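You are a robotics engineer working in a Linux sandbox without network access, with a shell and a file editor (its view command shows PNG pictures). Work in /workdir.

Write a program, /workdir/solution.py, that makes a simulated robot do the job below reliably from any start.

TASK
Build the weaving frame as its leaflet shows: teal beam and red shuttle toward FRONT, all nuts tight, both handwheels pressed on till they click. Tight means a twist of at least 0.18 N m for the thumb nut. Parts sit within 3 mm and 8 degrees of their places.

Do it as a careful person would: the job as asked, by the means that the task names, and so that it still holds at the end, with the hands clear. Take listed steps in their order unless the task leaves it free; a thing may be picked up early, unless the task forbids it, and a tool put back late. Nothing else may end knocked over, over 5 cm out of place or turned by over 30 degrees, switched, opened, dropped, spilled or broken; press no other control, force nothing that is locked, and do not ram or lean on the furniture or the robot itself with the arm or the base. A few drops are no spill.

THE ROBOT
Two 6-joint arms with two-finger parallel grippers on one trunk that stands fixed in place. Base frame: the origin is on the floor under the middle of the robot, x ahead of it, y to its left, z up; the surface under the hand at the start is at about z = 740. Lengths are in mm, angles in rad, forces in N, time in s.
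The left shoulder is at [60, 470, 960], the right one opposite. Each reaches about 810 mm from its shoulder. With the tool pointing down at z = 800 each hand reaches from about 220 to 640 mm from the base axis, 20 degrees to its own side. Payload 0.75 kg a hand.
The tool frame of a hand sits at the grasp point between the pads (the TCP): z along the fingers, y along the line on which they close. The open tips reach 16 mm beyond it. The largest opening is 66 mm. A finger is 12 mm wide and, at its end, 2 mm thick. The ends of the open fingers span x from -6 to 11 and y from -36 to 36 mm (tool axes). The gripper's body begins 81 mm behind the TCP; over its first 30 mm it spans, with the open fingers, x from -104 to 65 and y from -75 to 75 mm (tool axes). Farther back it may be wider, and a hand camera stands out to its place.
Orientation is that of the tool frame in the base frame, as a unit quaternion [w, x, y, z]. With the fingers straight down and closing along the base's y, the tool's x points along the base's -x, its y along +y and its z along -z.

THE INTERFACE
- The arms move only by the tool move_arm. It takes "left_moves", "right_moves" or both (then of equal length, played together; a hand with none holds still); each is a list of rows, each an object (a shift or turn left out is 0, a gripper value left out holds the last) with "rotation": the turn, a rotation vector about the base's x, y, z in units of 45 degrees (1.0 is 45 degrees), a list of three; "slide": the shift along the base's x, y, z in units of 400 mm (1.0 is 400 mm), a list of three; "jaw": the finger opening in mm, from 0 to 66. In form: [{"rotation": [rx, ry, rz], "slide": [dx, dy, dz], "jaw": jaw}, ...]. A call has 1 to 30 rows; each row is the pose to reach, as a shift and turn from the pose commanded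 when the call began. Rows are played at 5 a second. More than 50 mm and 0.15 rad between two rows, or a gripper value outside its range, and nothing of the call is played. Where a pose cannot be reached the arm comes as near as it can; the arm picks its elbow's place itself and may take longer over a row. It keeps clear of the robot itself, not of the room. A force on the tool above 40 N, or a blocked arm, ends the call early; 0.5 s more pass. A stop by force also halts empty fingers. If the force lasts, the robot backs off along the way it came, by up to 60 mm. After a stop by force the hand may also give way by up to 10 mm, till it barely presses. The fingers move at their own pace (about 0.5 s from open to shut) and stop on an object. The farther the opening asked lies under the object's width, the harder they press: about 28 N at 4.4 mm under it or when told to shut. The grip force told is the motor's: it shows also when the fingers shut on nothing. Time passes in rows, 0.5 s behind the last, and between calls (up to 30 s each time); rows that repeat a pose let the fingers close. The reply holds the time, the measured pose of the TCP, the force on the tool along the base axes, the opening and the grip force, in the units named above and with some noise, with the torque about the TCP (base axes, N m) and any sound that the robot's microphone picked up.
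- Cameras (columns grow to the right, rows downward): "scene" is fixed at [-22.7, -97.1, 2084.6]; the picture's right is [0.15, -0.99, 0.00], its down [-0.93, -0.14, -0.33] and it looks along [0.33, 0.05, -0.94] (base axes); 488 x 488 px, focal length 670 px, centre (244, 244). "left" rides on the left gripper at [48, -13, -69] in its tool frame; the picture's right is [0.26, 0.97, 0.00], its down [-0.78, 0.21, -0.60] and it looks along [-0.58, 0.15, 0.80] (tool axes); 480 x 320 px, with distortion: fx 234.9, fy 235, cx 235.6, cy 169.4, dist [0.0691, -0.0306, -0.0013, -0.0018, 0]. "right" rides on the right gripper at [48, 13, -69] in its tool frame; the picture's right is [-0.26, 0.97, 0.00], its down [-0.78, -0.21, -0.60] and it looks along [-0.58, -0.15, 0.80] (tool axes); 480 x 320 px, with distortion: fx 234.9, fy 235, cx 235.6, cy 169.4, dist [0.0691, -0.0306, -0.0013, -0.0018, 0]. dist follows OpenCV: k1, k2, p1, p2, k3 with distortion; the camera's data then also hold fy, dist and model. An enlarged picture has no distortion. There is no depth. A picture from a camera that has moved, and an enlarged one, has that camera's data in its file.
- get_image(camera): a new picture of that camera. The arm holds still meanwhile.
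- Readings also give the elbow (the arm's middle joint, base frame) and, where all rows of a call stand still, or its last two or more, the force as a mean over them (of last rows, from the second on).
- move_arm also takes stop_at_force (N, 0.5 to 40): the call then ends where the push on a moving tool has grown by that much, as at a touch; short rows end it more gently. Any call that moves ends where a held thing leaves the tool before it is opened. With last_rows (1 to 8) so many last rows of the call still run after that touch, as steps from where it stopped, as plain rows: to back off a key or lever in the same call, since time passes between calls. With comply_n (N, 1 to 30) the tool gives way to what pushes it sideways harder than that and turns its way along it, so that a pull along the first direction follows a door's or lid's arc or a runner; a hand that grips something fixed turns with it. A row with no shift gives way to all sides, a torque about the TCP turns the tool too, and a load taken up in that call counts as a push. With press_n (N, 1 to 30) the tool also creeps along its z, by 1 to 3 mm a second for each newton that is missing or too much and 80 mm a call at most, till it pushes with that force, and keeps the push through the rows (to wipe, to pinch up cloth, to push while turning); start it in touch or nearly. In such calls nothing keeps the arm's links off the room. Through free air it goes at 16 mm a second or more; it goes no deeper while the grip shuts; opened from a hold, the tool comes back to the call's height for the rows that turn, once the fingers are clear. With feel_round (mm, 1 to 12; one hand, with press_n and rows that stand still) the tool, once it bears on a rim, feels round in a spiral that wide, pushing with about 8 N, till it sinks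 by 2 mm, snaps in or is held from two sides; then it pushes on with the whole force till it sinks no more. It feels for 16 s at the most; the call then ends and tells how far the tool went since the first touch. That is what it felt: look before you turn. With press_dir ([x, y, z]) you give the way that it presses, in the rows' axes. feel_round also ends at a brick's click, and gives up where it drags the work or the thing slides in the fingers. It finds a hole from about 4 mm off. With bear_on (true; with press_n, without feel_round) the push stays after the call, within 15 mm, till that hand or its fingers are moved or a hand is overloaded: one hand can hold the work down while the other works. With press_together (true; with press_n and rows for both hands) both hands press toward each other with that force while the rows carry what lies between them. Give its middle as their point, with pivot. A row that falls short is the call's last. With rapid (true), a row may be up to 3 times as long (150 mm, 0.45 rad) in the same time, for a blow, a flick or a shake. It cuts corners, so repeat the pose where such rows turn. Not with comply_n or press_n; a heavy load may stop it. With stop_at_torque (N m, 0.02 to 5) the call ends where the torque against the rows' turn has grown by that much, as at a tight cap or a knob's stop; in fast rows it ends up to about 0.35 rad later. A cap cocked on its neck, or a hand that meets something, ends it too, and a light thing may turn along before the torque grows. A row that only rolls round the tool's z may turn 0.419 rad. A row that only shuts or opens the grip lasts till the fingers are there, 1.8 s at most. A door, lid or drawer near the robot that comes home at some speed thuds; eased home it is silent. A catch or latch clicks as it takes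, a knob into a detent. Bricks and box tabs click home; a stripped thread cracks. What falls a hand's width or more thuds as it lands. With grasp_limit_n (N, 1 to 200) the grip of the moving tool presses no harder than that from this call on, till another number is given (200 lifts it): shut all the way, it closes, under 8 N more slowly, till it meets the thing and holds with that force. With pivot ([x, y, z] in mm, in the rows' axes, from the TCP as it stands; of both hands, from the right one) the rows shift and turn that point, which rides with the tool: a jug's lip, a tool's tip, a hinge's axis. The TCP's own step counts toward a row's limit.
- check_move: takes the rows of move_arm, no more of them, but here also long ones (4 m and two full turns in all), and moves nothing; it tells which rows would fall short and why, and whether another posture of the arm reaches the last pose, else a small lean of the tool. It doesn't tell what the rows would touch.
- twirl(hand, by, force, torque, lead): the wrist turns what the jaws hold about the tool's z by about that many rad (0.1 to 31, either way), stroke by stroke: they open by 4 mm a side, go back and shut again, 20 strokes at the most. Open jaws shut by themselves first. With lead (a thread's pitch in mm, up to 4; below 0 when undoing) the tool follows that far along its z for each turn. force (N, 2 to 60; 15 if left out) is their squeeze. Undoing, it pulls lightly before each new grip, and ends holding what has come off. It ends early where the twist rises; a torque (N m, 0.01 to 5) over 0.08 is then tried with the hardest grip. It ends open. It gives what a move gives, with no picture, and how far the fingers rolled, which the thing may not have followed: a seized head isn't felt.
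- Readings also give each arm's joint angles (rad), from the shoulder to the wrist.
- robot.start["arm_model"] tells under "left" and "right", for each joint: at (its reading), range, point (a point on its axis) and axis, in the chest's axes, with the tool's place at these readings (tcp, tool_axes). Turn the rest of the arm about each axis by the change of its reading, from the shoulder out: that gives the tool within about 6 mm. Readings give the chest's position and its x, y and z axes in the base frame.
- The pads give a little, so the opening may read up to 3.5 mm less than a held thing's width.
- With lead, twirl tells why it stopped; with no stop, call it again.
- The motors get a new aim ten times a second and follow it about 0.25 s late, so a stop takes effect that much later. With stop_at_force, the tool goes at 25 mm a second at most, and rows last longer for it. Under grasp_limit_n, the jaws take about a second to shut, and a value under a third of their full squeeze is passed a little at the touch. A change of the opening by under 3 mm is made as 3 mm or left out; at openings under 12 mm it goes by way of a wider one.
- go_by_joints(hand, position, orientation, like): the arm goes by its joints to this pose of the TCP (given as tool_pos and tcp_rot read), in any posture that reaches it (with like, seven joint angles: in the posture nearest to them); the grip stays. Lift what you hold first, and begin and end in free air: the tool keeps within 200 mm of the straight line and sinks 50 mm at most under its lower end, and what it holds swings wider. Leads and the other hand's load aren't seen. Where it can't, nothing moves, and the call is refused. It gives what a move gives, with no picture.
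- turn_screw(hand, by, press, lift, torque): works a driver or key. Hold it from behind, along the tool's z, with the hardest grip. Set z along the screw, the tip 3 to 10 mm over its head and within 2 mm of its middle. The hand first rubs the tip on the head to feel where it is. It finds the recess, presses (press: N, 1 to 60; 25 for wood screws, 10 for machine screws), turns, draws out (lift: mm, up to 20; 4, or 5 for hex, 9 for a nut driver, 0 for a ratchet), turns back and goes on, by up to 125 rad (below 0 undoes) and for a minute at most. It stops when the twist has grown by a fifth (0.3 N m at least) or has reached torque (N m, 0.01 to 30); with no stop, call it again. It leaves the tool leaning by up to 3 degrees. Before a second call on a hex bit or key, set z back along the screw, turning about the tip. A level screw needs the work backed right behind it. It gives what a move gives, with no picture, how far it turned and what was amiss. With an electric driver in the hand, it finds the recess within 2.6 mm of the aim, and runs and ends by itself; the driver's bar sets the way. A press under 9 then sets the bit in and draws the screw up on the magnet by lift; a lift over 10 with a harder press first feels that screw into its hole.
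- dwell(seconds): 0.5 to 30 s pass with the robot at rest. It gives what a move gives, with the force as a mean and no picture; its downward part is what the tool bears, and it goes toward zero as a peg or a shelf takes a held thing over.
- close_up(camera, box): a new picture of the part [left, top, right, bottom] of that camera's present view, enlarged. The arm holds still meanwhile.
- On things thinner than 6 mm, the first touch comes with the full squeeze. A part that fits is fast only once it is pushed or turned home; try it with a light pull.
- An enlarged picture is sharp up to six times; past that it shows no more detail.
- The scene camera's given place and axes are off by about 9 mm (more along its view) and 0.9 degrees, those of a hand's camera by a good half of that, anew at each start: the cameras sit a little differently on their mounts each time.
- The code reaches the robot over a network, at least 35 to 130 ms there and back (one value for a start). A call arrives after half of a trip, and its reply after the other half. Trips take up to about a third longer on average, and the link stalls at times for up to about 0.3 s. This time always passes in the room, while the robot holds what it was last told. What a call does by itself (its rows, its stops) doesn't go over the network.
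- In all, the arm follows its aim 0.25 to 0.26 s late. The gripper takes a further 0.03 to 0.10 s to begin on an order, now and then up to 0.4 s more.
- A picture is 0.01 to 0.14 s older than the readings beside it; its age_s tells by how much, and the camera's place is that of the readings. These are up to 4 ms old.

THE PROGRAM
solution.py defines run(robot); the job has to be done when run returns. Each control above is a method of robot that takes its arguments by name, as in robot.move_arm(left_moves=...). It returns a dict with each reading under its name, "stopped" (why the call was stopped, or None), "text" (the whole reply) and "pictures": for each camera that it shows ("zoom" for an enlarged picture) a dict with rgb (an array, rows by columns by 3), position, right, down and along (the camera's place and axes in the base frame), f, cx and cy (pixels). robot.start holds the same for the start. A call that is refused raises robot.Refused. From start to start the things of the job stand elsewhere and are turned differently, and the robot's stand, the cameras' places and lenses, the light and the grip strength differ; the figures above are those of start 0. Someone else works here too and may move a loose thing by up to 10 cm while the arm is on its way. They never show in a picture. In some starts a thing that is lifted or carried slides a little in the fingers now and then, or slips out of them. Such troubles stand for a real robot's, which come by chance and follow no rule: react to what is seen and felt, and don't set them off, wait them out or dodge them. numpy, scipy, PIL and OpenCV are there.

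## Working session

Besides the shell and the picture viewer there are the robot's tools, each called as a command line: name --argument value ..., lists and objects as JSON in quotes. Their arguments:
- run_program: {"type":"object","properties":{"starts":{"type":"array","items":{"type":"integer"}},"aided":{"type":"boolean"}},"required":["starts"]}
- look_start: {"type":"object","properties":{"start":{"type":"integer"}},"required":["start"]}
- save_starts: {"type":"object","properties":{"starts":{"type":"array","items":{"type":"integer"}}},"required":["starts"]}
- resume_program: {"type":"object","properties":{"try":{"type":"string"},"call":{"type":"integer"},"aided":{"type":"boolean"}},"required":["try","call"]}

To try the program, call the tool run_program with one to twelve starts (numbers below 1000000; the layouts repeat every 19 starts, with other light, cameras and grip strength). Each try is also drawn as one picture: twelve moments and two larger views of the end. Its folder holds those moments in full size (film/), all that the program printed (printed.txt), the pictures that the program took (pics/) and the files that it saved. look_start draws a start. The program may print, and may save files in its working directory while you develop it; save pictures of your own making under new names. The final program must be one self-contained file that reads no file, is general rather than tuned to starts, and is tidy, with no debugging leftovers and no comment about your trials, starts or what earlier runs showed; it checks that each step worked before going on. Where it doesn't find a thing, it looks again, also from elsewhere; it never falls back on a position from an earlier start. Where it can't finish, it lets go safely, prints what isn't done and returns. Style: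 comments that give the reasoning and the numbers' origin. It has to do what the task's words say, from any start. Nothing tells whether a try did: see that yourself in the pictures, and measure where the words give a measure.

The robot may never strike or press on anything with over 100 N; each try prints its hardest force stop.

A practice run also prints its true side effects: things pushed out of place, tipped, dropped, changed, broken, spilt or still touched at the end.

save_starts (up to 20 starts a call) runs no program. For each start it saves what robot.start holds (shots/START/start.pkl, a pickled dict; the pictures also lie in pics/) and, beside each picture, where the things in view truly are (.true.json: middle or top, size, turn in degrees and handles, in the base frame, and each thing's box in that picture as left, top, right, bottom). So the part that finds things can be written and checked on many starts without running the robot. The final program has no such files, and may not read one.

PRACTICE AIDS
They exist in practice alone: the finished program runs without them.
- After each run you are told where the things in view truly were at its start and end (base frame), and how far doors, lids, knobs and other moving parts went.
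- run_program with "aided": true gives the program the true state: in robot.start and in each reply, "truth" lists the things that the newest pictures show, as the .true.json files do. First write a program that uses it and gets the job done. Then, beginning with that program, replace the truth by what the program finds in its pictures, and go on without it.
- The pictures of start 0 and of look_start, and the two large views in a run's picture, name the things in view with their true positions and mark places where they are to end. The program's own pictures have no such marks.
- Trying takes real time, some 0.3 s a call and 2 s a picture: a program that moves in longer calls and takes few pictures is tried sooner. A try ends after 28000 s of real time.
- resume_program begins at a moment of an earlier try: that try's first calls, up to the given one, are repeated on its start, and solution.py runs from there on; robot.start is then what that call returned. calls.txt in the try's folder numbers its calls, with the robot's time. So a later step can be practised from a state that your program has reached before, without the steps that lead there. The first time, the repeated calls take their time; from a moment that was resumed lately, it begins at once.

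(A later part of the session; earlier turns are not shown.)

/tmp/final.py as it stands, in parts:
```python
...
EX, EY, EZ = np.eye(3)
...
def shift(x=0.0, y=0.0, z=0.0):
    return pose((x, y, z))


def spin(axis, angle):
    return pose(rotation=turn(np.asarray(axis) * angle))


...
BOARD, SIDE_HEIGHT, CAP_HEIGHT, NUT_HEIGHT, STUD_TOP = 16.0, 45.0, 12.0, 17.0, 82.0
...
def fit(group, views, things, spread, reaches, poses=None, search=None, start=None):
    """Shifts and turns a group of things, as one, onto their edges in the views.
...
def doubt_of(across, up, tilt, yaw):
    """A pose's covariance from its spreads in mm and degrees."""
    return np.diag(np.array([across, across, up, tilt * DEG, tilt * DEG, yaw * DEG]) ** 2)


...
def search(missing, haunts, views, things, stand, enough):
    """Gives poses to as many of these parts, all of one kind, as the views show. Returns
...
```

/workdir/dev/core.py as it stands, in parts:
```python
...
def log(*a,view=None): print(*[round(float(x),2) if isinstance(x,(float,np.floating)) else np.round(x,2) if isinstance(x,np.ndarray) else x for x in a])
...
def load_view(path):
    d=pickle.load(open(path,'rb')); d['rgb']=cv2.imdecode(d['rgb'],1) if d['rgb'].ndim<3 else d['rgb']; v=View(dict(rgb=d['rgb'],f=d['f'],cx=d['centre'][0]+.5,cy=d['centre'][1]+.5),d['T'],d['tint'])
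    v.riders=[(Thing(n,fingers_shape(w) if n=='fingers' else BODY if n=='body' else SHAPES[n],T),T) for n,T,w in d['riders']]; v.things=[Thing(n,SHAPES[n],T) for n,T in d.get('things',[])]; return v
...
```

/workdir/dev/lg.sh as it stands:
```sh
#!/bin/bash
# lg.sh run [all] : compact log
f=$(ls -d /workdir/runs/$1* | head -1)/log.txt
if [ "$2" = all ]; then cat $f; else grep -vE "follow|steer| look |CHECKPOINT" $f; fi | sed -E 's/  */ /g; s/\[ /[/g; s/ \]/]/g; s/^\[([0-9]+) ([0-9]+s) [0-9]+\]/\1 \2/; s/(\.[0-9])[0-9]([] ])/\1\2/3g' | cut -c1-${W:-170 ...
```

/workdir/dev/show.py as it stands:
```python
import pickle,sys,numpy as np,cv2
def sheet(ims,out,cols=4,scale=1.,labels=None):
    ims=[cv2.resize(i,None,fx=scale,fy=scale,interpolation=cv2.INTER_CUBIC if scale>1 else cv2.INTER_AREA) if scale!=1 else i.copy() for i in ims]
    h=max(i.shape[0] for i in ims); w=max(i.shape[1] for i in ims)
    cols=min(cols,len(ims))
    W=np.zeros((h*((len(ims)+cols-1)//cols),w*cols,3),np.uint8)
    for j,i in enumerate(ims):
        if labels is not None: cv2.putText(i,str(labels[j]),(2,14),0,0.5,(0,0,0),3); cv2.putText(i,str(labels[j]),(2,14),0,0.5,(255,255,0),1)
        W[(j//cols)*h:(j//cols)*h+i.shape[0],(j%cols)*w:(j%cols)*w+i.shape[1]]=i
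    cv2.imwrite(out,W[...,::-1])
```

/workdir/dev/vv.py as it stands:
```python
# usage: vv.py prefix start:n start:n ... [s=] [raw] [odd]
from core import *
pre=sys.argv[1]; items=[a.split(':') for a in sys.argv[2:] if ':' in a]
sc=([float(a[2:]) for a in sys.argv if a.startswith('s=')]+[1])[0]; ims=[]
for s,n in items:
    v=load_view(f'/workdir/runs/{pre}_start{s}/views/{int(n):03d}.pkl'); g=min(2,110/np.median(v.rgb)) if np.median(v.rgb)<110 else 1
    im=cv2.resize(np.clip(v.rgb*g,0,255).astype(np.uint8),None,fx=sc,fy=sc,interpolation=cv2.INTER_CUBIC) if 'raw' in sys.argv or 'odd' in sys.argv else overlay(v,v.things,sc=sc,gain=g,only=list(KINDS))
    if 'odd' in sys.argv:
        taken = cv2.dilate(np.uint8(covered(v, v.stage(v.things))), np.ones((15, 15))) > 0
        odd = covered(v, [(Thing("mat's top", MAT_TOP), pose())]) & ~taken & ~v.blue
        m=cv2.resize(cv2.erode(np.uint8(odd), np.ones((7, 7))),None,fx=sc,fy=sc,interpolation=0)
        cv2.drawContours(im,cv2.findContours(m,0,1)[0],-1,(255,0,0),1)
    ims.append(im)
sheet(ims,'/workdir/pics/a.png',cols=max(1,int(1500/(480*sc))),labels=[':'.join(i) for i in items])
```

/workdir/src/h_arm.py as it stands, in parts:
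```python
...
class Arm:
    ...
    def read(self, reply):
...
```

```bash
cd /workdir; cat src/d_edges.py
```

```text
# ======================================================================================
# Measuring in pictures: the edges that the shapes predict are looked for across
# themselves, and poses are shifted until both agree. Poses are in the mat's frame.
# ======================================================================================

UNKNOWN = -1
LOG_FLOOR = 12.0  # keeps the grain of dark pixels out of their logarithm


def chroma(rgb):
    """Two colour coordinates that shading leaves nearly unchanged."""
    v = np.log(rgb + LOG_FLOOR)
    return v @ np.array([[1, -1.5], [0, 3], [-1, -1.5]], v.dtype)


CHROMAS = chroma(PALETTE)
# How far a material's chroma may stray; the last entry is for an unknown background.
TONE_SPREAD = np.array([{"hole": 0.5, "mirror": 0.5, "brass": 0.25, "red": 0.35, "teal": 0.3,
                         "label": 0.25}.get(m, 0.16) for m in MATERIALS] + [9.0])
BRIGHTNESS = np.log(PALETTE.mean(1) + LOG_FLOOR)
TELLTALES = [MATERIALS.index(m) for m in ("hole", "label", "tongue")]


def bluish(rgb):
    """The mat is the only blue thing about."""
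    v = cv2.GaussianBlur(rgb, (0, 0), 0.8) + 4
    return (v[..., 2] > 1.12 * v[..., 0]) & (v[..., 2] > 1.04 * v[..., 1]) & (v[..., 2] > 30)


class View:
    """An undistorted picture, the camera's pose, and what rode with the robot then."""

    def __init__(self, picture, T, tint=None):
        raw = picture["rgb"].astype(np.float32)
        self.f, self.T = picture["f"], T
        self.centre = np.array([picture["cx"], picture["cy"]]) - 0.5
        self.size = np.array(raw.shape[1::-1])
        self.blue = bluish(raw)
        self.tint = np.ones(3) if tint is None else tint
        if self.blue.mean() > 0.04:
            gain = PALETTE[0] / np.median(raw[self.blue], 0)
            self.tint = gain / gain.mean()
        self.rgb = raw * self.tint.astype(np.float32)
        self.riders = []  # the hands and their loads at that moment, as (thing, pose)

    def project(self, points):
        c = (points - self.T[:3, 3]) @ self.T[:3, :3]
        return c[..., :2] / np.maximum(c[..., 2:], 1.0) * self.f + self.centre

    def depth(self, points):
        return (points - self.T[:3, 3]) @ self.T[:3, 2]

    def rays(self, pixels):
        """Rays whose length counts depth along the camera's axis."""
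        return np.c_[(pixels - self.centre) / self.f, np.ones(len(pixels))] @ self.T[:3, :3].T

    def holds(self, pixels, margin):
        return ((pixels >= margin) & (pixels <= self.size - 1 - margin)).all(-1)

    def colours(self, pixels, image=None):
        grid = pixels.reshape(len(pixels), -1, 2).astype(np.float32)
        image = self.rgb if image is None else image
        values = cv2.remap(image, grid, None, cv2.INTER_LINEAR, None, cv2.BORDER_REPLICATE)
        return values.reshape(pixels.shape[:-1] + image.shape[2:])

    def stage(self, things):
        """All that this picture may show, as (thing, pose) pairs."""
        taken = [thing for thing, _ in self.riders]
        return self.riders + [(t, t.T) for t in things if t.holder is None and t not in taken]


def cast(stage, origin, rays):
    """What each ray meets first: depth, place in the stage, material and surface normal."""
    depth = np.full(len(rays), 1e5)
    which, material = np.full((2, len(rays)), UNKNOWN)
    normal = np.zeros((len(rays), 3))
    ways = unit(rays)

    def meets(towards, radius, subset):
        far = np.linalg.norm(towards)
        return far <= radius or ways[subset] @ towards > np.sqrt(far ** 2 - radius ** 2)

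    everyone = np.arange(len(rays))
    for k, (thing, T) in enumerate(stage):
        shape = thing.shape
        near = everyone[meets(carry(T, shape.middle) - origin, shape.radius, everyone)].ravel()
        if not len(near):
            continue
        start = (origin - T[:3, 3]) @ T[:3, :3]
        for solid, centre, radius in zip(shape.solids, carry(T, shape.centres), shape.radii):
            chosen = near[meets(centre - origin, radius, near)].ravel()
            if not len(chosen):
                continue
            slope = rays[chosen] @ (T[:3, :3] @ solid.normals.T)
            slope[slope == 0] = 1e-12
            cross = (solid.offsets - solid.normals @ start) / slope
            entries = np.where(slope < 0, cross, -1e9)
            entry = entries.max(1)
            leave = np.where(slope > 0, cross, 1e9).min(1)
            hit = (entry > 1) & (entry < leave) & (entry < depth[chosen])
            rows = chosen[hit]
            depth[rows], which[rows], material[rows] = entry[hit], k, solid.material
            normal[rows] = solid.normals[entries[hit].argmax(1)] @ T[:3, :3].T
    return depth, which, material, normal


def outline(view, shape, T, spacing):
    """Points on the creases and silhouettes that face the camera, with the direction
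    across each in the picture, and the edge that each lies on."""
    sight = (view.T[:3, 3] - T[:3, 3]) @ T[:3, :3] - shape.ends.mean(1)
    facing = (np.einsum("eki,ei->ek", shape.sides, sight) > 0).sum(1)
    edges = np.flatnonzero((facing == 1) | ((facing == 2) & ~shape.round))
    ends = carry(T, shape.ends[edges])
    ahead = view.depth(ends).min(1) > 5
    edges, ends = edges[ahead], ends[ahead]
    along = np.diff(view.project(ends), axis=1)[:, 0]
    # Marks are spread evenly over all edges in a row, so that short facets get their share.
    bounds = np.r_[0, np.cumsum(np.minimum(np.linalg.norm(along, axis=1), 600))]
    marks = np.arange(spacing / 2, bounds[-1], spacing)
    k = np.searchsorted(bounds, marks) - 1
    share = ((marks - bounds[k]) / (bounds[k + 1] - bounds[k]))[:, None]
    points = ends[k, 0] * (1 - share) + ends[k, 1] * share
    return points, unit(along[k])[:, ::-1] * (1, -1), edges[k]


class Marks:
    """Points on lines of known shape, each with the places across its line where the
    picture shows such a line (found, in px) and how much they look like it (likeness)."""

    STEP = 0.5  # px between the samples of a profile

    def _peaks(self, signal, span):
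        """Keeps the signal's maxima that lie within the span, to a fraction of a step."""
        places = (np.arange(signal.shape[1]) - signal.shape[1] // 2) * self.STEP
        before, after = np.roll(signal, 1, 1), np.roll(signal, -1, 1)
        peak = (signal >= before) & (signal > after) & (np.abs(places) < span[:, None])
        peak[:, [0, -1]] = False
        bend = np.minimum(before - 2 * signal + after, -1e-6)
        self.found = places + np.clip((before - after) / bend / 2, -0.5, 0.5) * self.STEP
        self.likeness = self.likeness * peak

    def pull(self):
        """Pixels that each point moves across its edge per mm of shift in the room."""
        view = self.view
        lean = ((view.project(self.points) - view.centre) * self.across).sum(1) / view.f
        return (np.c_[self.across, -lean] * self.scale[:, None]) @ view.T[:3, :3].T

    def jacobian(self, pivot):
        pull = self.pull()
        return np.c_[pull, np.cross(self.points - pivot, pull)]

    def nearest(self, predicted, blur):
        """For each point the best edge near its predicted offset: offset and weight."""
        weight = self.likeness / (1 + ((self.found - predicted[:, None]) / blur) ** 2) ** 2
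        best = weight.argmax(1)[:, None]
        return (np.take_along_axis(v, best, 1)[:, 0] for v in (self.found, weight))


class Edges(Marks):
    """The visible edge points of one thing in one view, and how well each place across
    them looks like the expected edge."""

    def __init__(self, view, stage, thing, reach, spacing=4.0):
        own = [t for t, _ in stage].index(thing)
        self.view, self.T = view, stage[own][1]
        points, across, edge = outline(view, thing.shape, self.T, spacing)
        pixels = view.project(points)
        inside = view.holds(pixels, 4)
        points, across, pixels, edge = (v[inside] for v in (points, across, pixels, edge))
        depth, n = view.depth(points), len(points)
        # One ray tells whether the edge is hidden, and one to either side what it divides.
        rays = view.rays(np.r_[pixels - 1.5 * across, pixels + 1.5 * across, pixels])
        met, which, material, normal = cast(stage, view.T[:3, 3], rays)
        spots, normal = (rays * met[:, None]).reshape(3, n, 3), normal.reshape(3, n, 3)[:2]
        hidden = met[2 * n:] < depth - 0.6
        met, which, material = (v.reshape(3, n)[:2] for v in (met, which, material))
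        crowded = ((which != own) & (met < depth - 3 - 8 * depth / view.f)).any(0)
        bent = (normal[0] * normal[1]).sum(1) < 0.7
        stepped = np.abs(((spots[1] - spots[0]) * normal).sum(2)).min(0) > 1.5
        keep = (~hidden & ~crowded & (which == own).any(0)
                & ((material[0] != material[1]) | bent | stepped))
        self.points, self.across, self.edge = points[keep], across[keep], edge[keep]
        self.material, self.up = material[:, keep], normal[:, keep, 2]
        self.count = len(self.points)
        if self.count:
            self.scale = view.f / depth[keep]  # px per mm
            self._profile(pixels[keep], reach)

    def _profile(self, pixels, reach):
        """reach: how far to look, in mm."""
        span = np.clip(reach * self.scale, 2.5, 24)
        half = int(span.max() / self.STEP) + 1
        line = np.arange(-half - 5, half + 6) * self.STEP
        middle = pixels[:, None] + self.across[:, None] * line[None, :, None]
        along = (self.across[:, ::-1] * (1, -1))[:, None]
        rgb = sum(self.view.colours(middle + along * s) for s in (-1, 0, 1)) / 3
        slope = np.linalg.norm(rgb[:, 7:-3] - rgb[:, 3:-7], axis=2)
        level = (rgb[:, 7:-3] + rgb[:, 3:-7]).mean(2) / 2
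        strength = slope / (level + 30)
        tone = chroma(rgb)
        change = np.linalg.norm(np.diff(CHROMAS[self.material], axis=0)[0], axis=1)
        misfit = 0
        for material, found in zip(self.material, (tone[:, :-10], tone[:, 10:])):
            # Sheen and deep shade make a colour paler.
            pure = CHROMAS[material][:, None]
            share = np.clip((found * pure).sum(2) / (pure ** 2).sum(2), 0.6, 1.1)
            off = np.linalg.norm(found - share[..., None] * pure, axis=2)
            misfit = misfit + (off / (TONE_SPREAD[material] + 0.12 * change)[:, None]) ** 2
        # Light falls from above, so an upward face is brighter than an upright one. Where the
        # colours differ, they tell more than the brightness does, which shade may reverse.
        bright = BRIGHTNESS[self.material] + 0.5 * np.clip(self.up, 0, 1)
        rise = np.where((self.material == UNKNOWN).any(0), 0, bright[1] - bright[0])
        found_rise = np.log((rgb[:, 9:-1].mean(2) + LOG_FLOOR) / (rgb[:, 1:-9].mean(2) + LOG_FLOOR))
        wrong_way = np.maximum(-found_rise * np.sign(rise)[:, None], 0)
        misfit = misfit + (wrong_way * (np.abs(rise) / (1 + (change / 0.5) ** 2))[:, None] / 0.06) ** 2
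        self.likeness = strength ** 2 / (strength ** 2 + 0.15 ** 2) / (1 + misfit / 4) ** 2
        self._peaks(slope, span)
        # Edges between like surfaces often fail to show, and count less.
        self.expect = np.clip(change / 0.6 + np.abs(rise), 0.15, 1.0)
        self.expect[(self.material == MATERIALS.index("mirror")).any(0)] *= 0.6


def settle(rows, prior_step, prior_doubt, reach, step=None):
    """The step that brings marks onto what the pictures show, and its covariance.
    rows: (marks, jacobian) pairs. Far edges are let go as the estimate firms up."""
    prior = np.linalg.inv(prior_doubt)
    step = np.zeros(len(prior)) if step is None else step
    for share in (0.5, 0.35, 0.25, 0.15, 0.1):
        information, push = prior.copy(), prior @ prior_step
        for marks, slopes in rows:
            blur = np.maximum(share * reach * marks.scale, 0.6)
            found, weight = marks.nearest(slopes @ step, blur[:, None])
            # Neighbouring points share their errors, so each counts as 0.7 px and 0.3 mm.
            weight = weight * marks.expect / (0.7 ** 2 + (0.3 * marks.scale) ** 2)
            information += (slopes.T * weight) @ slopes
            push += slopes.T @ (weight * found)
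        step = np.linalg.solve(information, push)
    return step, np.linalg.inv(information)


def agreement(rows, step):
    """About the share of the expected edges that the pictures show; less where only few
    are expected. Holes, the label and a cap's tongue tell which way round a part lies, and
    count extra."""
    seen, expected = np.zeros((2, 1 + len(TELLTALES)))
    for marks, slopes in rows:
        _, weight = marks.nearest(slopes @ step, np.maximum(0.6 * marks.scale, 1.3)[:, None])
        counts = marks.expect * np.array([np.ones(marks.count)] + [
            (marks.material == material).any(0) for material in TELLTALES])
        seen += counts @ np.minimum(weight / 0.4, 1)
        expected += counts.sum(1)
    extra = (seen[1:] - expected[1:] / 2) / (expected[1:] + 3)
    return seen[0] / (expected[0] + 5) + 0.25 * extra.sum()


def sweep(rows, steps, blur):
    """Tries all these steps and returns the one that lays most marks on likely edges."""
    score = np.zeros(len(steps))
    for marks, slopes in rows:
        some = np.arange(0, marks.count, 1 + marks.count // 150)
        width = max(blur * np.median(marks.scale) / marks.STEP, 1.5)
        spread = cv2.dilate(marks.likeness[some].astype(np.float32), np.ones((1, int(width) | 1)))
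        spread = np.pad(cv2.GaussianBlur(spread, (4 * int(width) + 1, 1), width / 2), ((0, 0), (1, 1)))
        places = np.rint(slopes[some] @ steps.T / marks.STEP).astype(int) + spread.shape[1] // 2
        hits = np.take_along_axis(spread, np.clip(places, 0, spread.shape[1] - 1), 1)
        score += marks.expect[some] @ hits * marks.count / len(some)
    return steps[score.argmax()]


def fit(group, views, things, spread, reaches, poses=None, search=None, start=None):
    """Shifts and turns a group of things, as one, onto their edges in the views.

    start, spread: the first thing's pose beforehand and its covariance. poses: where to begin.
    search: steps to try out first. Returns the new poses, their covariance and the agreement."""
    poses = [thing.world for thing in group] if poses is None else poses
    start = poses[0] if start is None else start
    others = [[(t, T) for t, T in view.stage(things) if t not in group] for view in views]
    for round_, reach in enumerate(reaches):
        rows = []
        for view, rest in zip(views, others):
            stage = rest + list(zip(group, poses))
            for thing in group:
                edges = Edges(view, stage, thing, reach, 3.0 if reach < 3 else 5.0)
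                if edges.count:
                    rows.append((edges, edges.jacobian(poses[0][:3, 3])))
        step = None
        if search is not None and round_ == 0:
            step, reach = sweep(rows, search, 1.5), 3.0
        step, doubt = settle(rows, gap(poses[0], start), spread, reach, step)
        motion = nudge(poses[0], step) @ inverse(poses[0])
        poses = [motion @ T for T in poses]
    return poses, doubt, agreement(rows, step)
```

```bash
cd /workdir/dev; cat core.py | head -70; python vv.py 064 105:23 105:24 105:25 105:26 105:81 105:89 raw
```

```text
import sys,os,pickle,time,json,glob
sys.path.insert(0,'/workdir/dev')
for f in sorted(glob.glob('/workdir/src/*.py')): exec(compile(open(f).read(),f,'exec'))
np.set_printoptions(suppress=True,linewidth=200)
def log(*a,view=None): print(*[round(float(x),2) if isinstance(x,(float,np.floating)) else np.round(x,2) if isinstance(x,np.ndarray) else x for x in a])
from show import sheet
campose=camera_pose; VERBOSE=False
def load_view(path):
    d=pickle.load(open(path,'rb')); d['rgb']=cv2.imdecode(d['rgb'],1) if d['rgb'].ndim<3 else d['rgb']; v=View(dict(rgb=d['rgb'],f=d['f'],cx=d['centre'][0]+.5,cy=d['centre'][1]+.5),d['T'],d['tint'])
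    v.riders=[(Thing(n,fingers_shape(w) if n=='fingers' else BODY if n=='body' else SHAPES[n],T),T) for n,T,w in d['riders']]; v.things=[Thing(n,SHAPES[n],T) for n,T in d.get('things',[])]; return v
def overlay(view,things,sc=2,only=None,gain=1):
    im=cv2.resize(np.clip(view.rgb*gain,0,255).astype(np.uint8),None,fx=sc,fy=sc,interpolation=cv2.INTER_CUBIC)
    st=view.stage(things)
    for t,_ in st:
        if only and t.name not in only or t.name in('table','body'): continue
        e=Edges(view,st,t,1.5,spacing=4./sc)
        if not e.count: continue
        off,w=e.nearest(np.zeros(e.count),1.3)
        for (u,v),ww in zip(view.project(e.points),w):
            cv2.circle(im,(int(round(((u+.5)*sc-.5)*16)),int(round(((v+.5)*sc-.5)*16))),12,(0,255,0) if ww>.25 else (255,0,255),-1,cv2.LINE_AA,4)
    return im
```

View /workdir/pics/a.png

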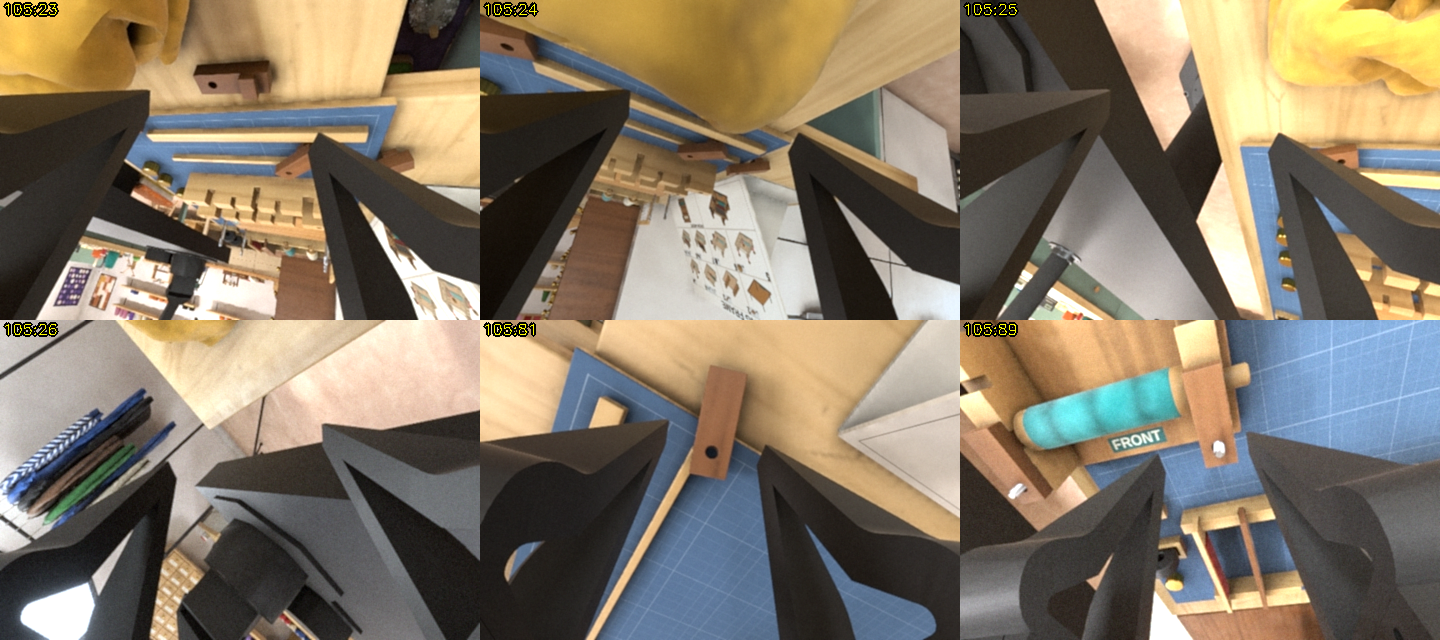

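```bash
cd /workdir/dev; W=190 ./lg.sh 064_start105 all | awk '$1>=304 && $1<=417' | grep -v -E "follow|steer|odd|measure base|lowered|CHECK" | cut -c1-150;  W=190 ./lg.sh 064_start105 all | awk '$1>=1120' | grep -E "look|cap" | cut -c1-150
```

```text
304 465s #62 look right True [0.2 0.3 0.1 -1.4 0.2 1.] 1 0.61
304 465s SEATED? cream beam [[0.88, 0.31, 0.37, 0.51]]
304 465s MOVE cap left 2.18 to [95. 70.] lean [0.26 0. -0.9]
308 479s #63 look left True [0.3 0.3 -0.1 -1.2 0.3 0.3] 1 0.56
308 479s measure cap 1 tries 0 1.04 [-0.02 0.3 0.1 9.2 -9.7 0.2]
312 483s reached [-0.59 0.41 0.0]
313 484s gripped 18.9 20
315 486s #64 look left True [0.1 0.3 0. -1.4 0.3 1.] 1 0.56
315 486s measure cap 1 tries 0 0.96 [-0.83 -0.4 -0.7 10.4 -21.7 10.5]
318 498s #65 look left True [-0.1 -0.1 -0. -1. -0.5 -0.9] 1 0.57
318 498s measure cap 1 tries 0 0.92 [0.31 0.2 -0.0 43.2 3.1 1.4]
318 498s peck 0 height 39.38 True [-0.48 -3.1 -39.3 -40.8 5.6 15.4]
327 506s #66 look left True [0.3 -0.1 0.2 -0.7 0.4 -0.3] 0 0.57
327 506s measure cap 1 tries 0 0.95 [0.23 0.0 0.0 19.4 10.3 -1.6]
327 506s peck 1 height 15.93 False [-1.29 -1.4 -15.9 -18.2 2.7 1.1]
341 518s #67 look left True [-0. -0. 0. 0.3 -0.9 0.] 0 0.57
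341 518s measure cap 1 tries 3 0.69 [0.13 0.8 -0.6 5. 12.0 12.5]
341 518s SEATED? cap True 1.42 [0.13 0.8 -0.6 5. 12.0 12.5]
341 518s MOVE cap left 2.53 to [-95. 70.] lean [-0.26 0. -0.9]
344 528s #68 look left True [-0.2 -0.1 -0.3 -1.3 -1.4 0.5] 1 0.58
344 528s measure cap 1 tries 0 0.87 [-0.21 -0.3 -0.0 -14.3 -3.5 -5.2]
349 533s reached [-1.35 -1.05 1.2]
350 534s gripped 18.9 20
352 536s #69 look left True [-0.5 -0.1 -0.4 -2. -2. 1.] 2 0.57
352 536s measure cap 1 tries 0 0.9 [-1.58 -0.03 -0.8 -16.0 10.7 -1.5]
356 551s #70 look left True [0.2 0. -0. -1.1 -0.3 1.] 1 0.58
356 551s measure cap 1 tries 1 0.74 [0.27 -0.0 -0.2 11.3 11.7 -0.4]
356 551s peck 0 height 36.83 True [2.58 -2.0 -36.8 -9.9 8.1 6.2]
368 560s #71 look left True [0.3 -0.1 0.1 -1.2 -1.5 0.8] 2 0.58
368 560s measure cap 1 tries 0 0.93 [0.31 -0.0 0.0 7.3 9.5 0.5]
368 560s peck 1 height 15.57 False [0.71 -0.3 -15.5 -9.0 -9.7 -3.2]
381 571s #72 look left True [0.3 0. 0.3 -1.5 0.2 0.7] 1 0.58
381 571s measure cap 1 tries 2 0.71 [-0.29 0.8 -0.4 7.2 13.2 3.7]
381 571s SEATED? cap True 1.18 [-0.29 0.8 -0.4 7.2 13.2 3.7]
381 571s MOVE cap left 2.97 to [95. -70.] lean [0. 0.26 -0.9]
384 579s #73 look left True [0.3 0.1 0.1 -1.5 0.2 0.7] 1 0.57
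384 579s measure cap 1 tries 1 0.76 [-0.32 -0.3 -0.6 1.3 20.8 6.6]
389 584s reached [-0.52 0.29 0.3]
390 586s gripped 55.3 56
392 587s #74 look left True [0.4 0.2 0.2 -1.6 -0.1 0.2] 2 0.56
392 587s measure cap 1 tries 3 0.71 [-0.31 -0.7 -0.1 8.3 -4.3 -2.4]
394 594s #75 look left True [0.3 0.2 -0. 0.1 -0.1 1.5] 2 0.55
394 594s measure cap 1 tries 3 0.7 [0.08 0.3 -0.16 0.5 7.3 -2.5]
394 594s peck 0 height 38.79 False [2.58 0.2 -38.7 -7.6 -12.4 -3.5]
403 601s #76 look left True [0.2 -0.1 -0.1 0.4 -0.8 1.3] 2 0.55
403 601s measure cap 1 tries 0 0.82 [0.45 0.1 0.0 -17.5 -34.9 0.2]
403 601s peck 1 height 16.06 False [-0.64 -0.3 -16.0 5.8 37.5 -0.6]
417 613s #77 look left True [0.1 0. 0.2 -0.2 -0.4 1.2] 1 0.55
417 613s measure cap 1 tries 0 0.82 [0.45 0.6 -1.0 16.6 30.5 4.9]
417 613s SEATED? cap True 2.01 [0.45 0.6 -1.0 16.6 30.5 4.9]
417 613s PLAN [(-87, 32, 89)] [] 32.86
1122 1756s #183 look left True [-0.1 -0.1 -0. 0.5 0.5 0.1] 0 0.56
1125 1762s #184 look right False [0. 0. 0. 0. 0. 0.] False 0.55
1127 1765s #185 look right False [0. 0. 0. 0. 0. 0.] False 0.55
1129 1770s #186 look right False [0. 0. 0. 0. 0. 0.] False 0.55
1129 1770s measure cap 1 tries 0 0.8 [0.03 -0.4 -0.49 -8.9 -12.2 33.0]
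1129 1770s SEATED? cap True 1.89 [0.03 -0.4 -0.4 -8.9 -12.2 33.0]
1129 1770s measure cap 1 tries 8 0.59 [0.64 -0.2 -0.1 -3.5 9.4 -14.3]
1129 1770s SEATED? cap True 1.47 [0.64 -0.2 -0.1 -3.5 9.4 -14.3]
1129 1770s measure cap 1 tries 7 0.63 [1.07 -0.3 -0.3 17.1 -3.1 -53.1]
1129 1770s SEATED? cap True 2.03 [1.07 -0.3 -0.3 17.1 -3.1 -53.1]
1129 1770s measure cap 1 tries 1 0.73 [0.58 -0.0 -0.3 6.9 17.9 2.3]
1129 1770s SEATED? cap True 1.17 [0.58 -0.0 -0.3 6.9 17.9 2.3]
1131 1776s #187 look right False [0. 0. 0. 0. 0. 0.] False 0.57
1134 1788s #188 look left True [0.1 0.1 0.1 1.6 0.3 0.7] 1 0.54
```

```bash
cd /workdir/dev; python vv.py 064 105:73 105:74 105:75 105:76 105:77 105:186 raw
```

```text
(no output)
```

View /workdir/pics/a.png

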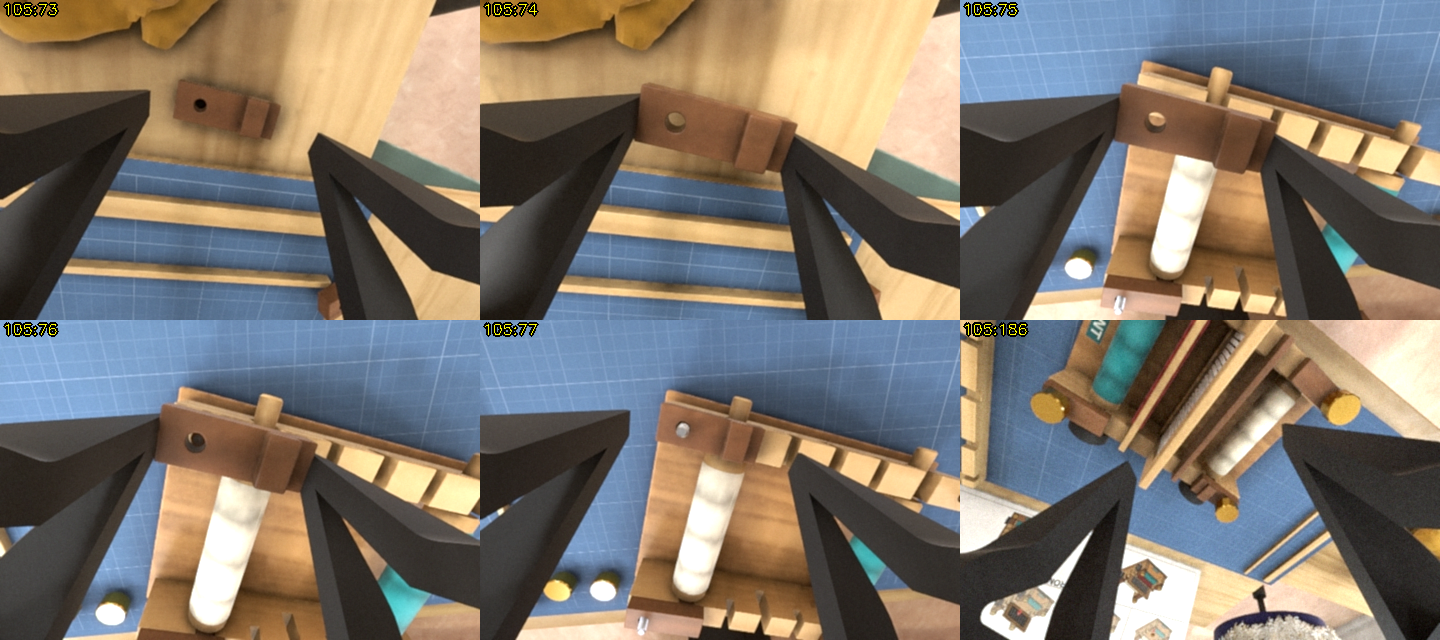

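```bash
cd /workdir; cat src/f_room.py; cat dev/devlog.py | sed -n 1,80p
```

```text
# ======================================================================================
# Keeping clear: a height map of all that stands about, and points that outline a hand.
# ======================================================================================

def skin(solid, spacing):
    """Points all over a convex solid's edges and on lines between its corners."""
    corners = solid.corners
    pairs = solid.ends if len(corners) > 12 else itertools.combinations(corners, 2)
    points = np.concatenate([np.linspace(a, b, 2 + int(np.linalg.norm(b - a) / spacing))
                             for a, b in pairs])
    points = points[(points @ solid.normals.T - solid.offsets).max(1) > -0.5]
    _, first = np.unique(np.rint(points / (0.6 * spacing)), axis=0, return_index=True)
    return np.r_[corners, points[first]] if len(corners) <= 12 else points[first]


def skin_of(solids, spacing):
    return np.concatenate([skin(solid, spacing) for solid in solids])


# The gripper behind the fingers: rail and motor, an idle camera on a bracket, the camera in
# use (13 mm to either side) and the wrist, in the tool frame.
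BODY = Shape([box(both(32), both(75), (-112, -81), "finger"),
              box(both(32), both(40), (-205, -112), "finger"),
              box((-116, -32), both(24), (-145, -95), "finger"),
              box((32, 67), both(32), (-95, -66), "finger")])
BODY_SKIN = skin_of(BODY.solids, 16)
FINGER_SKIN = np.r_[skin(Solid(FINGER, "finger"), 5), skin(Solid(KNUCKLE, "finger"), 10),
                    skin(box(both(20), (4, 30), (-81, -56), "finger"), 14)]
SKINS = {name: skin_of([s for s in shape.solids if s.material != MATERIALS.index("hole")], 8)
         for name, shape in SHAPES.items() if name not in ("mat", "table")}


def finger_points(*openings):
    return np.concatenate([(FINGER_SKIN + (0, opening / 2, 0)) * (1, side, 1)
                           for opening in openings for side in (-1, 1)])


LEAFLET, PLATE_FRONT = 205.0, 182.0  # x on the mat, and ahead of the robot with 30 mm to spare
CUPBOARD = (-60.0, -470.0)  # the near corner of its tall part, with 30 mm to spare


class Heights:
    """The highest point of anything over each 1.5 mm cell, spread by a few margins."""

    CELL, LOW, SIZE = 1.5, np.array([-330.0, -540.0]), (500, 800)

    def __init__(self, stand, placed):
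        """stand: the robot's pose. placed: (shape, pose) pairs."""
        x, y = np.meshgrid(*[low + np.arange(n) * self.CELL
                             for low, n in zip(self.LOW, self.SIZE)], indexing="ij")
        # The leaflet leans back from 30 mm behind the mat; a cloth lies off its left end.
        self.top = np.where(np.abs(y) < 235, np.clip(1.35 * (x - LEAFLET), TABLE_Z, 260), TABLE_Z)
        self.top = np.maximum(self.top, np.clip(y - 430, TABLE_Z, 45)).astype(np.float32)
        # A cupboard stands by the table's right end, and the arms' plate before its front.
        self.top[y < CUPBOARD[1]] = 60
        ahead = (x - stand[0, 3]) * stand[0, 0] + (y - stand[1, 3]) * stand[1, 0]
        self.top[(y < CUPBOARD[1]) & (x > CUPBOARD[0]) & (ahead > 335)] = 2000
        self.top[ahead < PLATE_FRONT] = 82
        for shape, T in placed:
            for solid in shape.solids:
                self._add(carry(T, solid.corners))
        self.spread = {}

    def _add(self, corners):
        cells = (corners[:, 1::-1] - self.LOW[::-1]) / self.CELL
        low = np.maximum(np.floor(cells.min(0)).astype(int) - 1, 0)
        high = np.maximum(np.ceil(cells.max(0)).astype(int) + 2, 0)
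        patch = self.top[low[1]:high[1], low[0]:high[0]]
        if patch.size:
            mask = np.zeros(patch.shape, np.uint8)
            hull = cv2.convexHull(np.rint((cells - low) * 16).astype(np.int32))
            cv2.fillConvexPoly(mask, hull, 1, cv2.LINE_8, 4)
            np.maximum(patch, corners[:, 2].max(), out=patch, where=mask > 0)

    def ceiling(self, margin):
        if margin not in self.spread:
            size = 2 * int(margin / self.CELL) + 1
            disc = cv2.getStructuringElement(cv2.MORPH_ELLIPSE, (size, size))
            self.spread[margin] = cv2.dilate(self.top, disc) + margin / 2
        return self.spread[margin]

    def under(self, points, margin):
        cells = np.rint((points[..., :2] - self.LOW) / self.CELL).astype(int)
        return self.ceiling(margin)[cells[..., 0].clip(0, self.SIZE[0] - 1),
                                    cells[..., 1].clip(0, self.SIZE[1] - 1)]

    def clear(self, poses, points, margin):
        """Whether the points, riding with each of these poses, stay that far off."""
        clear = np.ones(len(poses), bool)
        # Every fifth point weeds out most poses at a fifth of the cost.
        for some in (points[::5], points):
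            T = poses[clear]
            moved = some @ T[:, :3, :3].swapaxes(1, 2) + T[:, None, :3, 3]
            clear[clear] = (moved[..., 2] >= self.under(moved, margin)).all(1)
        return clear
import pickle as _pk, time as _tm, os as _os
np.set_printoptions(suppress=True,linewidth=200)
_LOGF=open('log.txt','w'); _T0=_tm.time(); _LOG=dict(n=0,calls=0,clock=0.,last=None)
def log(*a,view=None):
    if view is not None:
        _LOG['n']+=1; view.number=_LOG['n']; a=(f'#{view.number}',)+a
        _os.makedirs('views',exist_ok=True)
        b=_LOG.get('bench')
        _pk.dump(dict(rgb=cv2.imencode('.png',np.clip(np.rint(view.rgb/view.tint),0,255).astype(np.uint8))[1],tint=view.tint,f=view.f,centre=view.centre,T=view.T,
          things=[(t.name,t.T) for t in b.things if t.holder is None] if b else [],
          riders=[(t.name,T,2*t.shape.solids[1].corners[0,1] if t.name=='fingers' else None) for t,T in view.riders]),open(f'views/{view.number:03d}.pkl','wb'))
    print(f'[{_LOG["calls"]} {_LOG["clock"]:.0f}s {_tm.time()-_T0:.0f}]',*[round(float(x),2) if isinstance(x,(float,np.floating)) else np.round(x,2) if isinstance(x,np.ndarray) else x for x in a],flush=True,file=_LOGF)
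class _Counted:
    def __init__(s,r): s.r=r; s.start=r.start; s.Refused=r.Refused
    def __getattr__(s,k):
        def f(**kw):
            if _tm.time()-_T0>_LOG.get('limit',7000): log('OUT OF TIME'); raise RuntimeError('dev time limit')
            rep=getattr(s.r,k)(**kw); _LOG['calls']+=1; _LOG['clock']=rep.get('clock',_LOG['clock']); _LOG['last']=rep
            odd=[l for l in rep['text'].splitlines() if l.strip() and 'joints allow' not in l and 'stops so far' not in l and not l.startswith(('left_','right_','chest','clock'))]
            if k not in('close_up','check_move') and (rep.get('stopped') or odd): log('   >>',repr(rep.get('stopped')),' | '.join(odd)[:400])
            return rep
        return f
def checkpoint(b):
    _os.makedirs('state',exist_ok=True)
    d=dict(calls=_LOG['calls'],parts=[{k:(v.name if k=='holder' and v else b.seats.index(v) if k=='seat' and v else v) for k,v in p.__dict__.items() if k!='shape'} for p in b.parts],
      arms=[dict(model=a.model.__dict__,aim=a.aim,bias=a.bias,tint=a.tint,q=a.q) for a in b.arms],
      done=[s.done for s in b.seats],tried=[s.tried for s in b.seats],
      extra={k:v for k,v in b.__dict__.items() if isinstance(v,(np.ndarray,int,float))})
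    _pk.dump(d,open(f'state/{_LOG["calls"]}.pkl','wb')); log('CHECKPOINT',_LOG['calls'])
def restore(cls,robot,path):
    d=_pk.load(open(path,'rb')); g=globals(); b=cls(robot)
    for a,s in zip(b.arms,d['arms']):
        a.model.__dict__.update(s['model']); a.read(robot.start); a.aim,a.bias,a.tint,a.q=s['aim'],s['bias'],s['tint'],s['q']
    for p,s in zip(b.parts,d['parts']):
        p.__dict__.update(s)
        if p.T is not None: p.T=pose(p.T[:3,3],Rotation.from_matrix(p.T[:3,:3]).as_matrix())
        if p.holder: p.holder=[a for a in b.arms if a.name==p.holder][0]; p.holder.load=p
        if p.seat is not None: p.seat=b.seats[p.seat]; p.seat.part=p
    for s,f in zip(b.seats,d.get('done',[s.part is not None for s in b.seats])): s.done=f
    for s,f in zip(b.seats,d.get('tried',[])): s.tried=f
    g['_T0']=_tm.time()
    b.surveyed=True; b.__dict__.update(d['extra']); _LOG['calls']=d['calls']; _LOG['bench']=b
    return b
```

```bash
cd /workdir/dev; cat > t101.py <<'EOF'
# flipped-vs-believed merits of caps in take views and in-hand views
from core import *
import re
runs=sorted(sum((glob.glob(f'/workdir/runs/{p}_start*') for p in sys.argv[1:]),[]))
FLIP=shift(z=CAP_HEIGHT/2)@spin(EX,np.pi)@shift(z=-CAP_HEIGHT/2)
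for run in runs:
    L=open(run+'/log.txt').read().split('\n'); out=[]
    for i,l in enumerate(L):
        if 'MOVE cap' in l:
            looks=[]
            for m in L[i+1:i+60]:
                if 'TROUBLE' in m or 'MOVE' in m: break
                g=re.search(r'#(\d+)\s+look',m)
                if g: looks.append(int(g.group(1)))
                if len(looks)==2: break
            if len(looks)<2: continue
            v0,v1=(load_view(f'{run}/views/{n:03d}.pkl') for n in looks)
            held=[(t,T) for t,T in v1.riders if t.name=='cap']
            if not held: continue
            caps=[t for t in v0.things if t.name=='cap']
            cap=min(caps,key=lambda t:np.linalg.norm((t.middle-held[0][0].middle)[:2]))
            r=[]
            for v,t in ((v0,cap),(v1,held[0][0])):
                v.riders=[(a,b) for a,b in v.riders if a is not t]
                things=[x for x in v.things if x is not t and not (v is v1 and x.name=='cap' and np.linalg.norm(x.middle-t.middle)<5)]
                a=fit([t],[v],things,doubt_of(2,2,2,2),(6.,3.,1.5),[t.T])
                b=max(fit([t],[v],things,doubt_of(2,2,2,2),(6.,3.,1.5),[shift(z=dz)@a[0][0]@FLIP])[2] for dz in ((0,-6*np.sign(t.T[2,2])) if v is v0 else (0,)))
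                r+=[a[2],b]
            out.append('%d up%+.1f %.2f/%.2f %.2f/%.2f'%(looks[0],cap.T[2,2],*r))
    print(run[-12:],' | '.join(out),flush=True)
EOF
python t101.py 064 062
```

```text
/062_start88 48 up+1.0 1.02/1.00 0.96/0.88 | 53 up+0.9 0.96/0.87 1.06/0.96 | 65 up+1.0 1.05/1.05 0.93/0.86 | 76 up-0.0 0.92/0.68 0.92/0.59 | 80 up-0.0 1.00/0.65 0.98/0.63
/062_start89 54 up+1.0 1.00/1.00 0.87/0.74 | 59 up+1.0 1.07/1.05 1.01/0.95 | 63 up+1.0 1.05/1.07 0.94/0.90 | 68 up+1.0 0.73/0.60 0.84/0.69 | 72 up+1.0 1.07/1.09 1.07/0.99 | 77 up+0.9 1.01/0.75 1.02/0.82 | 81 up-0.0 1.03/0.68 1.09/0.74 | 85 up+1.0 1.06/0.88 1.01/0.83
/062_start90 48 up+1.0 0.97/0.99 0.95/0.74 | 53 up+1.0 0.70/0.62 0.87/0.81 | 58 up+1.0 0.77/0.60 1.10/0.78 | 73 up+1.0 0.82/0.76 0.92/0.87 | 77 up+1.0 0.68/0.52 0.83/0.67
/062_start91 62 up+1.0 0.99/0.97 0.96/0.70 | 67 up+1.0 0.91/0.89 0.94/0.73 | 72 up+1.0 1.02/0.90 0.95/0.69 | 77 up+1.0 0.96/0.77 0.99/0.71
/062_start92 51 up+1.0 0.96/0.84 1.01/0.88 | 56 up+0.9 0.93/0.90 1.00/0.74 | 61 up+1.0 0.85/0.84 0.85/0.73 | 84 up+0.0 0.93/0.66 0.98/0.64 | 88 up-0.0 0.87/0.67 0.84/0.64
/062_start93 58 up+1.0 1.04/1.07 0.96/0.95 | 63 up+1.0 0.93/0.82 0.97/0.89 | 68 up+0.0 0.83/0.68 1.00/0.67 | 72 up+0.0 0.70/0.49 0.69/0.46 | 79 up-1.0 1.04/0.87 0.79/0.50 | 83 up+0.0 1.00/0.59 0.94/0.57 | 87 up-0.0 1.00/0.60 1.09/0.77 | 91 up+1.0 1.05/0.78 1.10/0.81
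/062_start94 47 up+1.0 1.02/1.02 0.96/0.84 | 52 up+1.0 1.05/0.80 1.09/0.82 | 64 up+0.9 0.89/0.73 0.89/0.78 | 68 up+1.0 0.88/0.97 1.01/0.83 | 73 up+1.0 0.84/0.78 0.94/0.80 | 77 up+1.0 1.07/0.75 1.13/0.73
/062_start95 63 up+1.0 1.06/1.06 0.91/0.85 | 68 up+1.0 1.01/0.90 1.00/0.85 | 73 up+0.9 0.97/0.84 0.95/0.75 | 84 up+1.0 1.07/1.09 1.02/0.92
/062_start96 59 up+1.0 1.04/1.07 0.96/0.94 | 64 up+1.0 0.92/0.86 0.94/0.94 | 69 up+0.9 0.92/0.88 0.95/0.94 | 77 up+1.0 0.95/0.83 0.97/0.88 | 81 up+1.0 1.07/0.98 1.00/0.86 | 85 up+1.0 0.74/0.59 0.76/0.62
/062_start97 78 up+1.0 1.02/1.01 0.86/0.85 | 85 up+1.0 1.03/0.96 0.86/0.76 | 90 up+1.0 1.03/0.95 1.01/0.89 | 98 up+1.0 0.96/0.92 0.88/0.85 | 102 up+1.0 0.66/0.53 0.84/0.68
/062_start98 61 up+1.0 1.04/1.07 0.91/0.88 | 66 up+1.0 1.07/0.99 0.96/0.86 | 71 up+1.0 0.94/0.95 0.98/0.90 | 79 up+1.0 0.93/0.76 0.99/0.81 | 83 up+1.0 1.07/1.08 0.96/0.90
/062_start99 58 up+0.9 0.89/0.82 1.01/0.97 | 63 up+0.9 0.88/0.84 1.00/0.86 | 68 up+1.0 1.01/0.70 1.12/0.77 | 73 up+0.0 0.82/0.69 1.00/0.64 | 77 up+0.0 0.87/0.69 0.59/0.36
064_start100 47 up+1.0 0.90/0.79 0.91/0.73 | 52 up+0.9 0.87/0.80 0.98/0.84 | 57 up+1.0 0.95/0.95 1.04/1.11
064_start101 62 up+1.0 0.99/0.99 0.88/0.84 | 67 up+1.0 0.75/0.86 0.93/0.75 | 78 up+1.0 0.70/0.68 0.88/0.78 | 86 up-0.0 0.82/0.67 0.89/0.67 | 90 up+0.0 1.02/0.66 1.06/0.71
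064_start102 48 up+1.0 1.03/1.00 0.96/0.90 | 53 up+1.0 0.94/0.88 1.07/0.88 | 58 up+1.0 1.02/0.85 0.96/0.74 | 74 up+1.0 1.06/1.06 1.04/0.89
064_start103 48 up+1.0 1.06/1.07 0.88/0.61 | 53 up+1.0 0.92/0.93 0.83/0.61 | 58 up+1.0 0.78/0.70 0.84/0.69 | 75 up-0.0 0.84/0.69 0.95/0.65 | 79 up+0.0 0.95/0.79 0.69/0.48 | 84 up-0.0 0.85/0.55 1.09/0.76 | 88 up+1.0 1.07/1.09 1.02/0.87
064_start104 55 up+1.0 1.04/1.03 0.90/0.88 | 60 up+1.0 0.99/1.00 0.85/0.90 | 65 up+1.0 0.99/0.89 0.97/0.88 | 70 up+1.0 0.66/0.62 0.88/0.70
064_start105 63 up+1.0 1.04/1.07 0.96/0.94 | 68 up+1.0 0.87/0.82 0.90/0.75 | 73 up+1.0 0.75/0.71 0.70/0.75 | 81 up+0.9 0.87/0.76 0.77/0.64 | 85 up+1.0 0.67/0.49 0.94/0.80
064_start106 61 up+1.0 1.02/1.06 1.01/0.93 | 67 up+1.0 1.06/1.06 1.00/0.85 | 72 up+1.0 0.93/0.87 0.97/0.86 | 80 up+1.0 1.03/0.86 1.08/0.64
064_start107 49 up+1.0 1.03/1.00 0.88/0.86 | 54 up+0.9 1.01/0.94 1.04/0.98 | 75 up+1.0 1.04/0.99 0.88/0.87 | 84 up-0.0 0.83/0.68 1.09/0.75 | 88 up+0.0 0.88/0.63 0.67/0.46 | 92 up+1.0 0.94/0.83 0.80/0.55
064_start108 54 up+1.0 1.03/0.99 0.80/0.63 | 59 up+1.0 1.07/1.06 0.89/0.75 | 63 up+1.0 1.03/1.07 1.01/0.94 | 68 up+1.0 0.70/0.55 0.86/0.70 | 72 up+1.0 1.02/0.96 1.00/0.82 | 101 up+0.9 0.91/0.67 0.98/0.81 | 105 up+0.1 0.64/0.68 0.93/0.70 | 109 up+0.0 0.87/0.68 0.66/0.52 | 113 up+1.0 1.04/0.96 1.00/0.83
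064_start109 49 up+1.0 0.98/1.02 0.96/0.75 | 54 up+1.0 0.76/0.68 0.88/0.70 | 59 up+1.0 0.82/0.64 1.13/0.77 | 79 up+1.0 0.89/0.82 0.99/0.70
064_start110 68 up+1.0 1.03/1.02 0.90/0.91 | 73 up+1.0 0.88/0.86 0.95/0.93 | 78 up+1.0 1.07/1.05 0.93/0.83 | 83 up+1.0 0.90/0.89 0.79/0.75
064_start111 47 up+1.0 0.96/0.89 1.00/0.97 | 52 up+0.9 0.90/0.78 1.03/0.89 | 57 up+1.0 1.06/1.05 0.91/0.72 | 80 up+0.0 0.78/0.64 1.01/0.72 | 84 up-0.0 0.92/0.58 0.70/0.53
```

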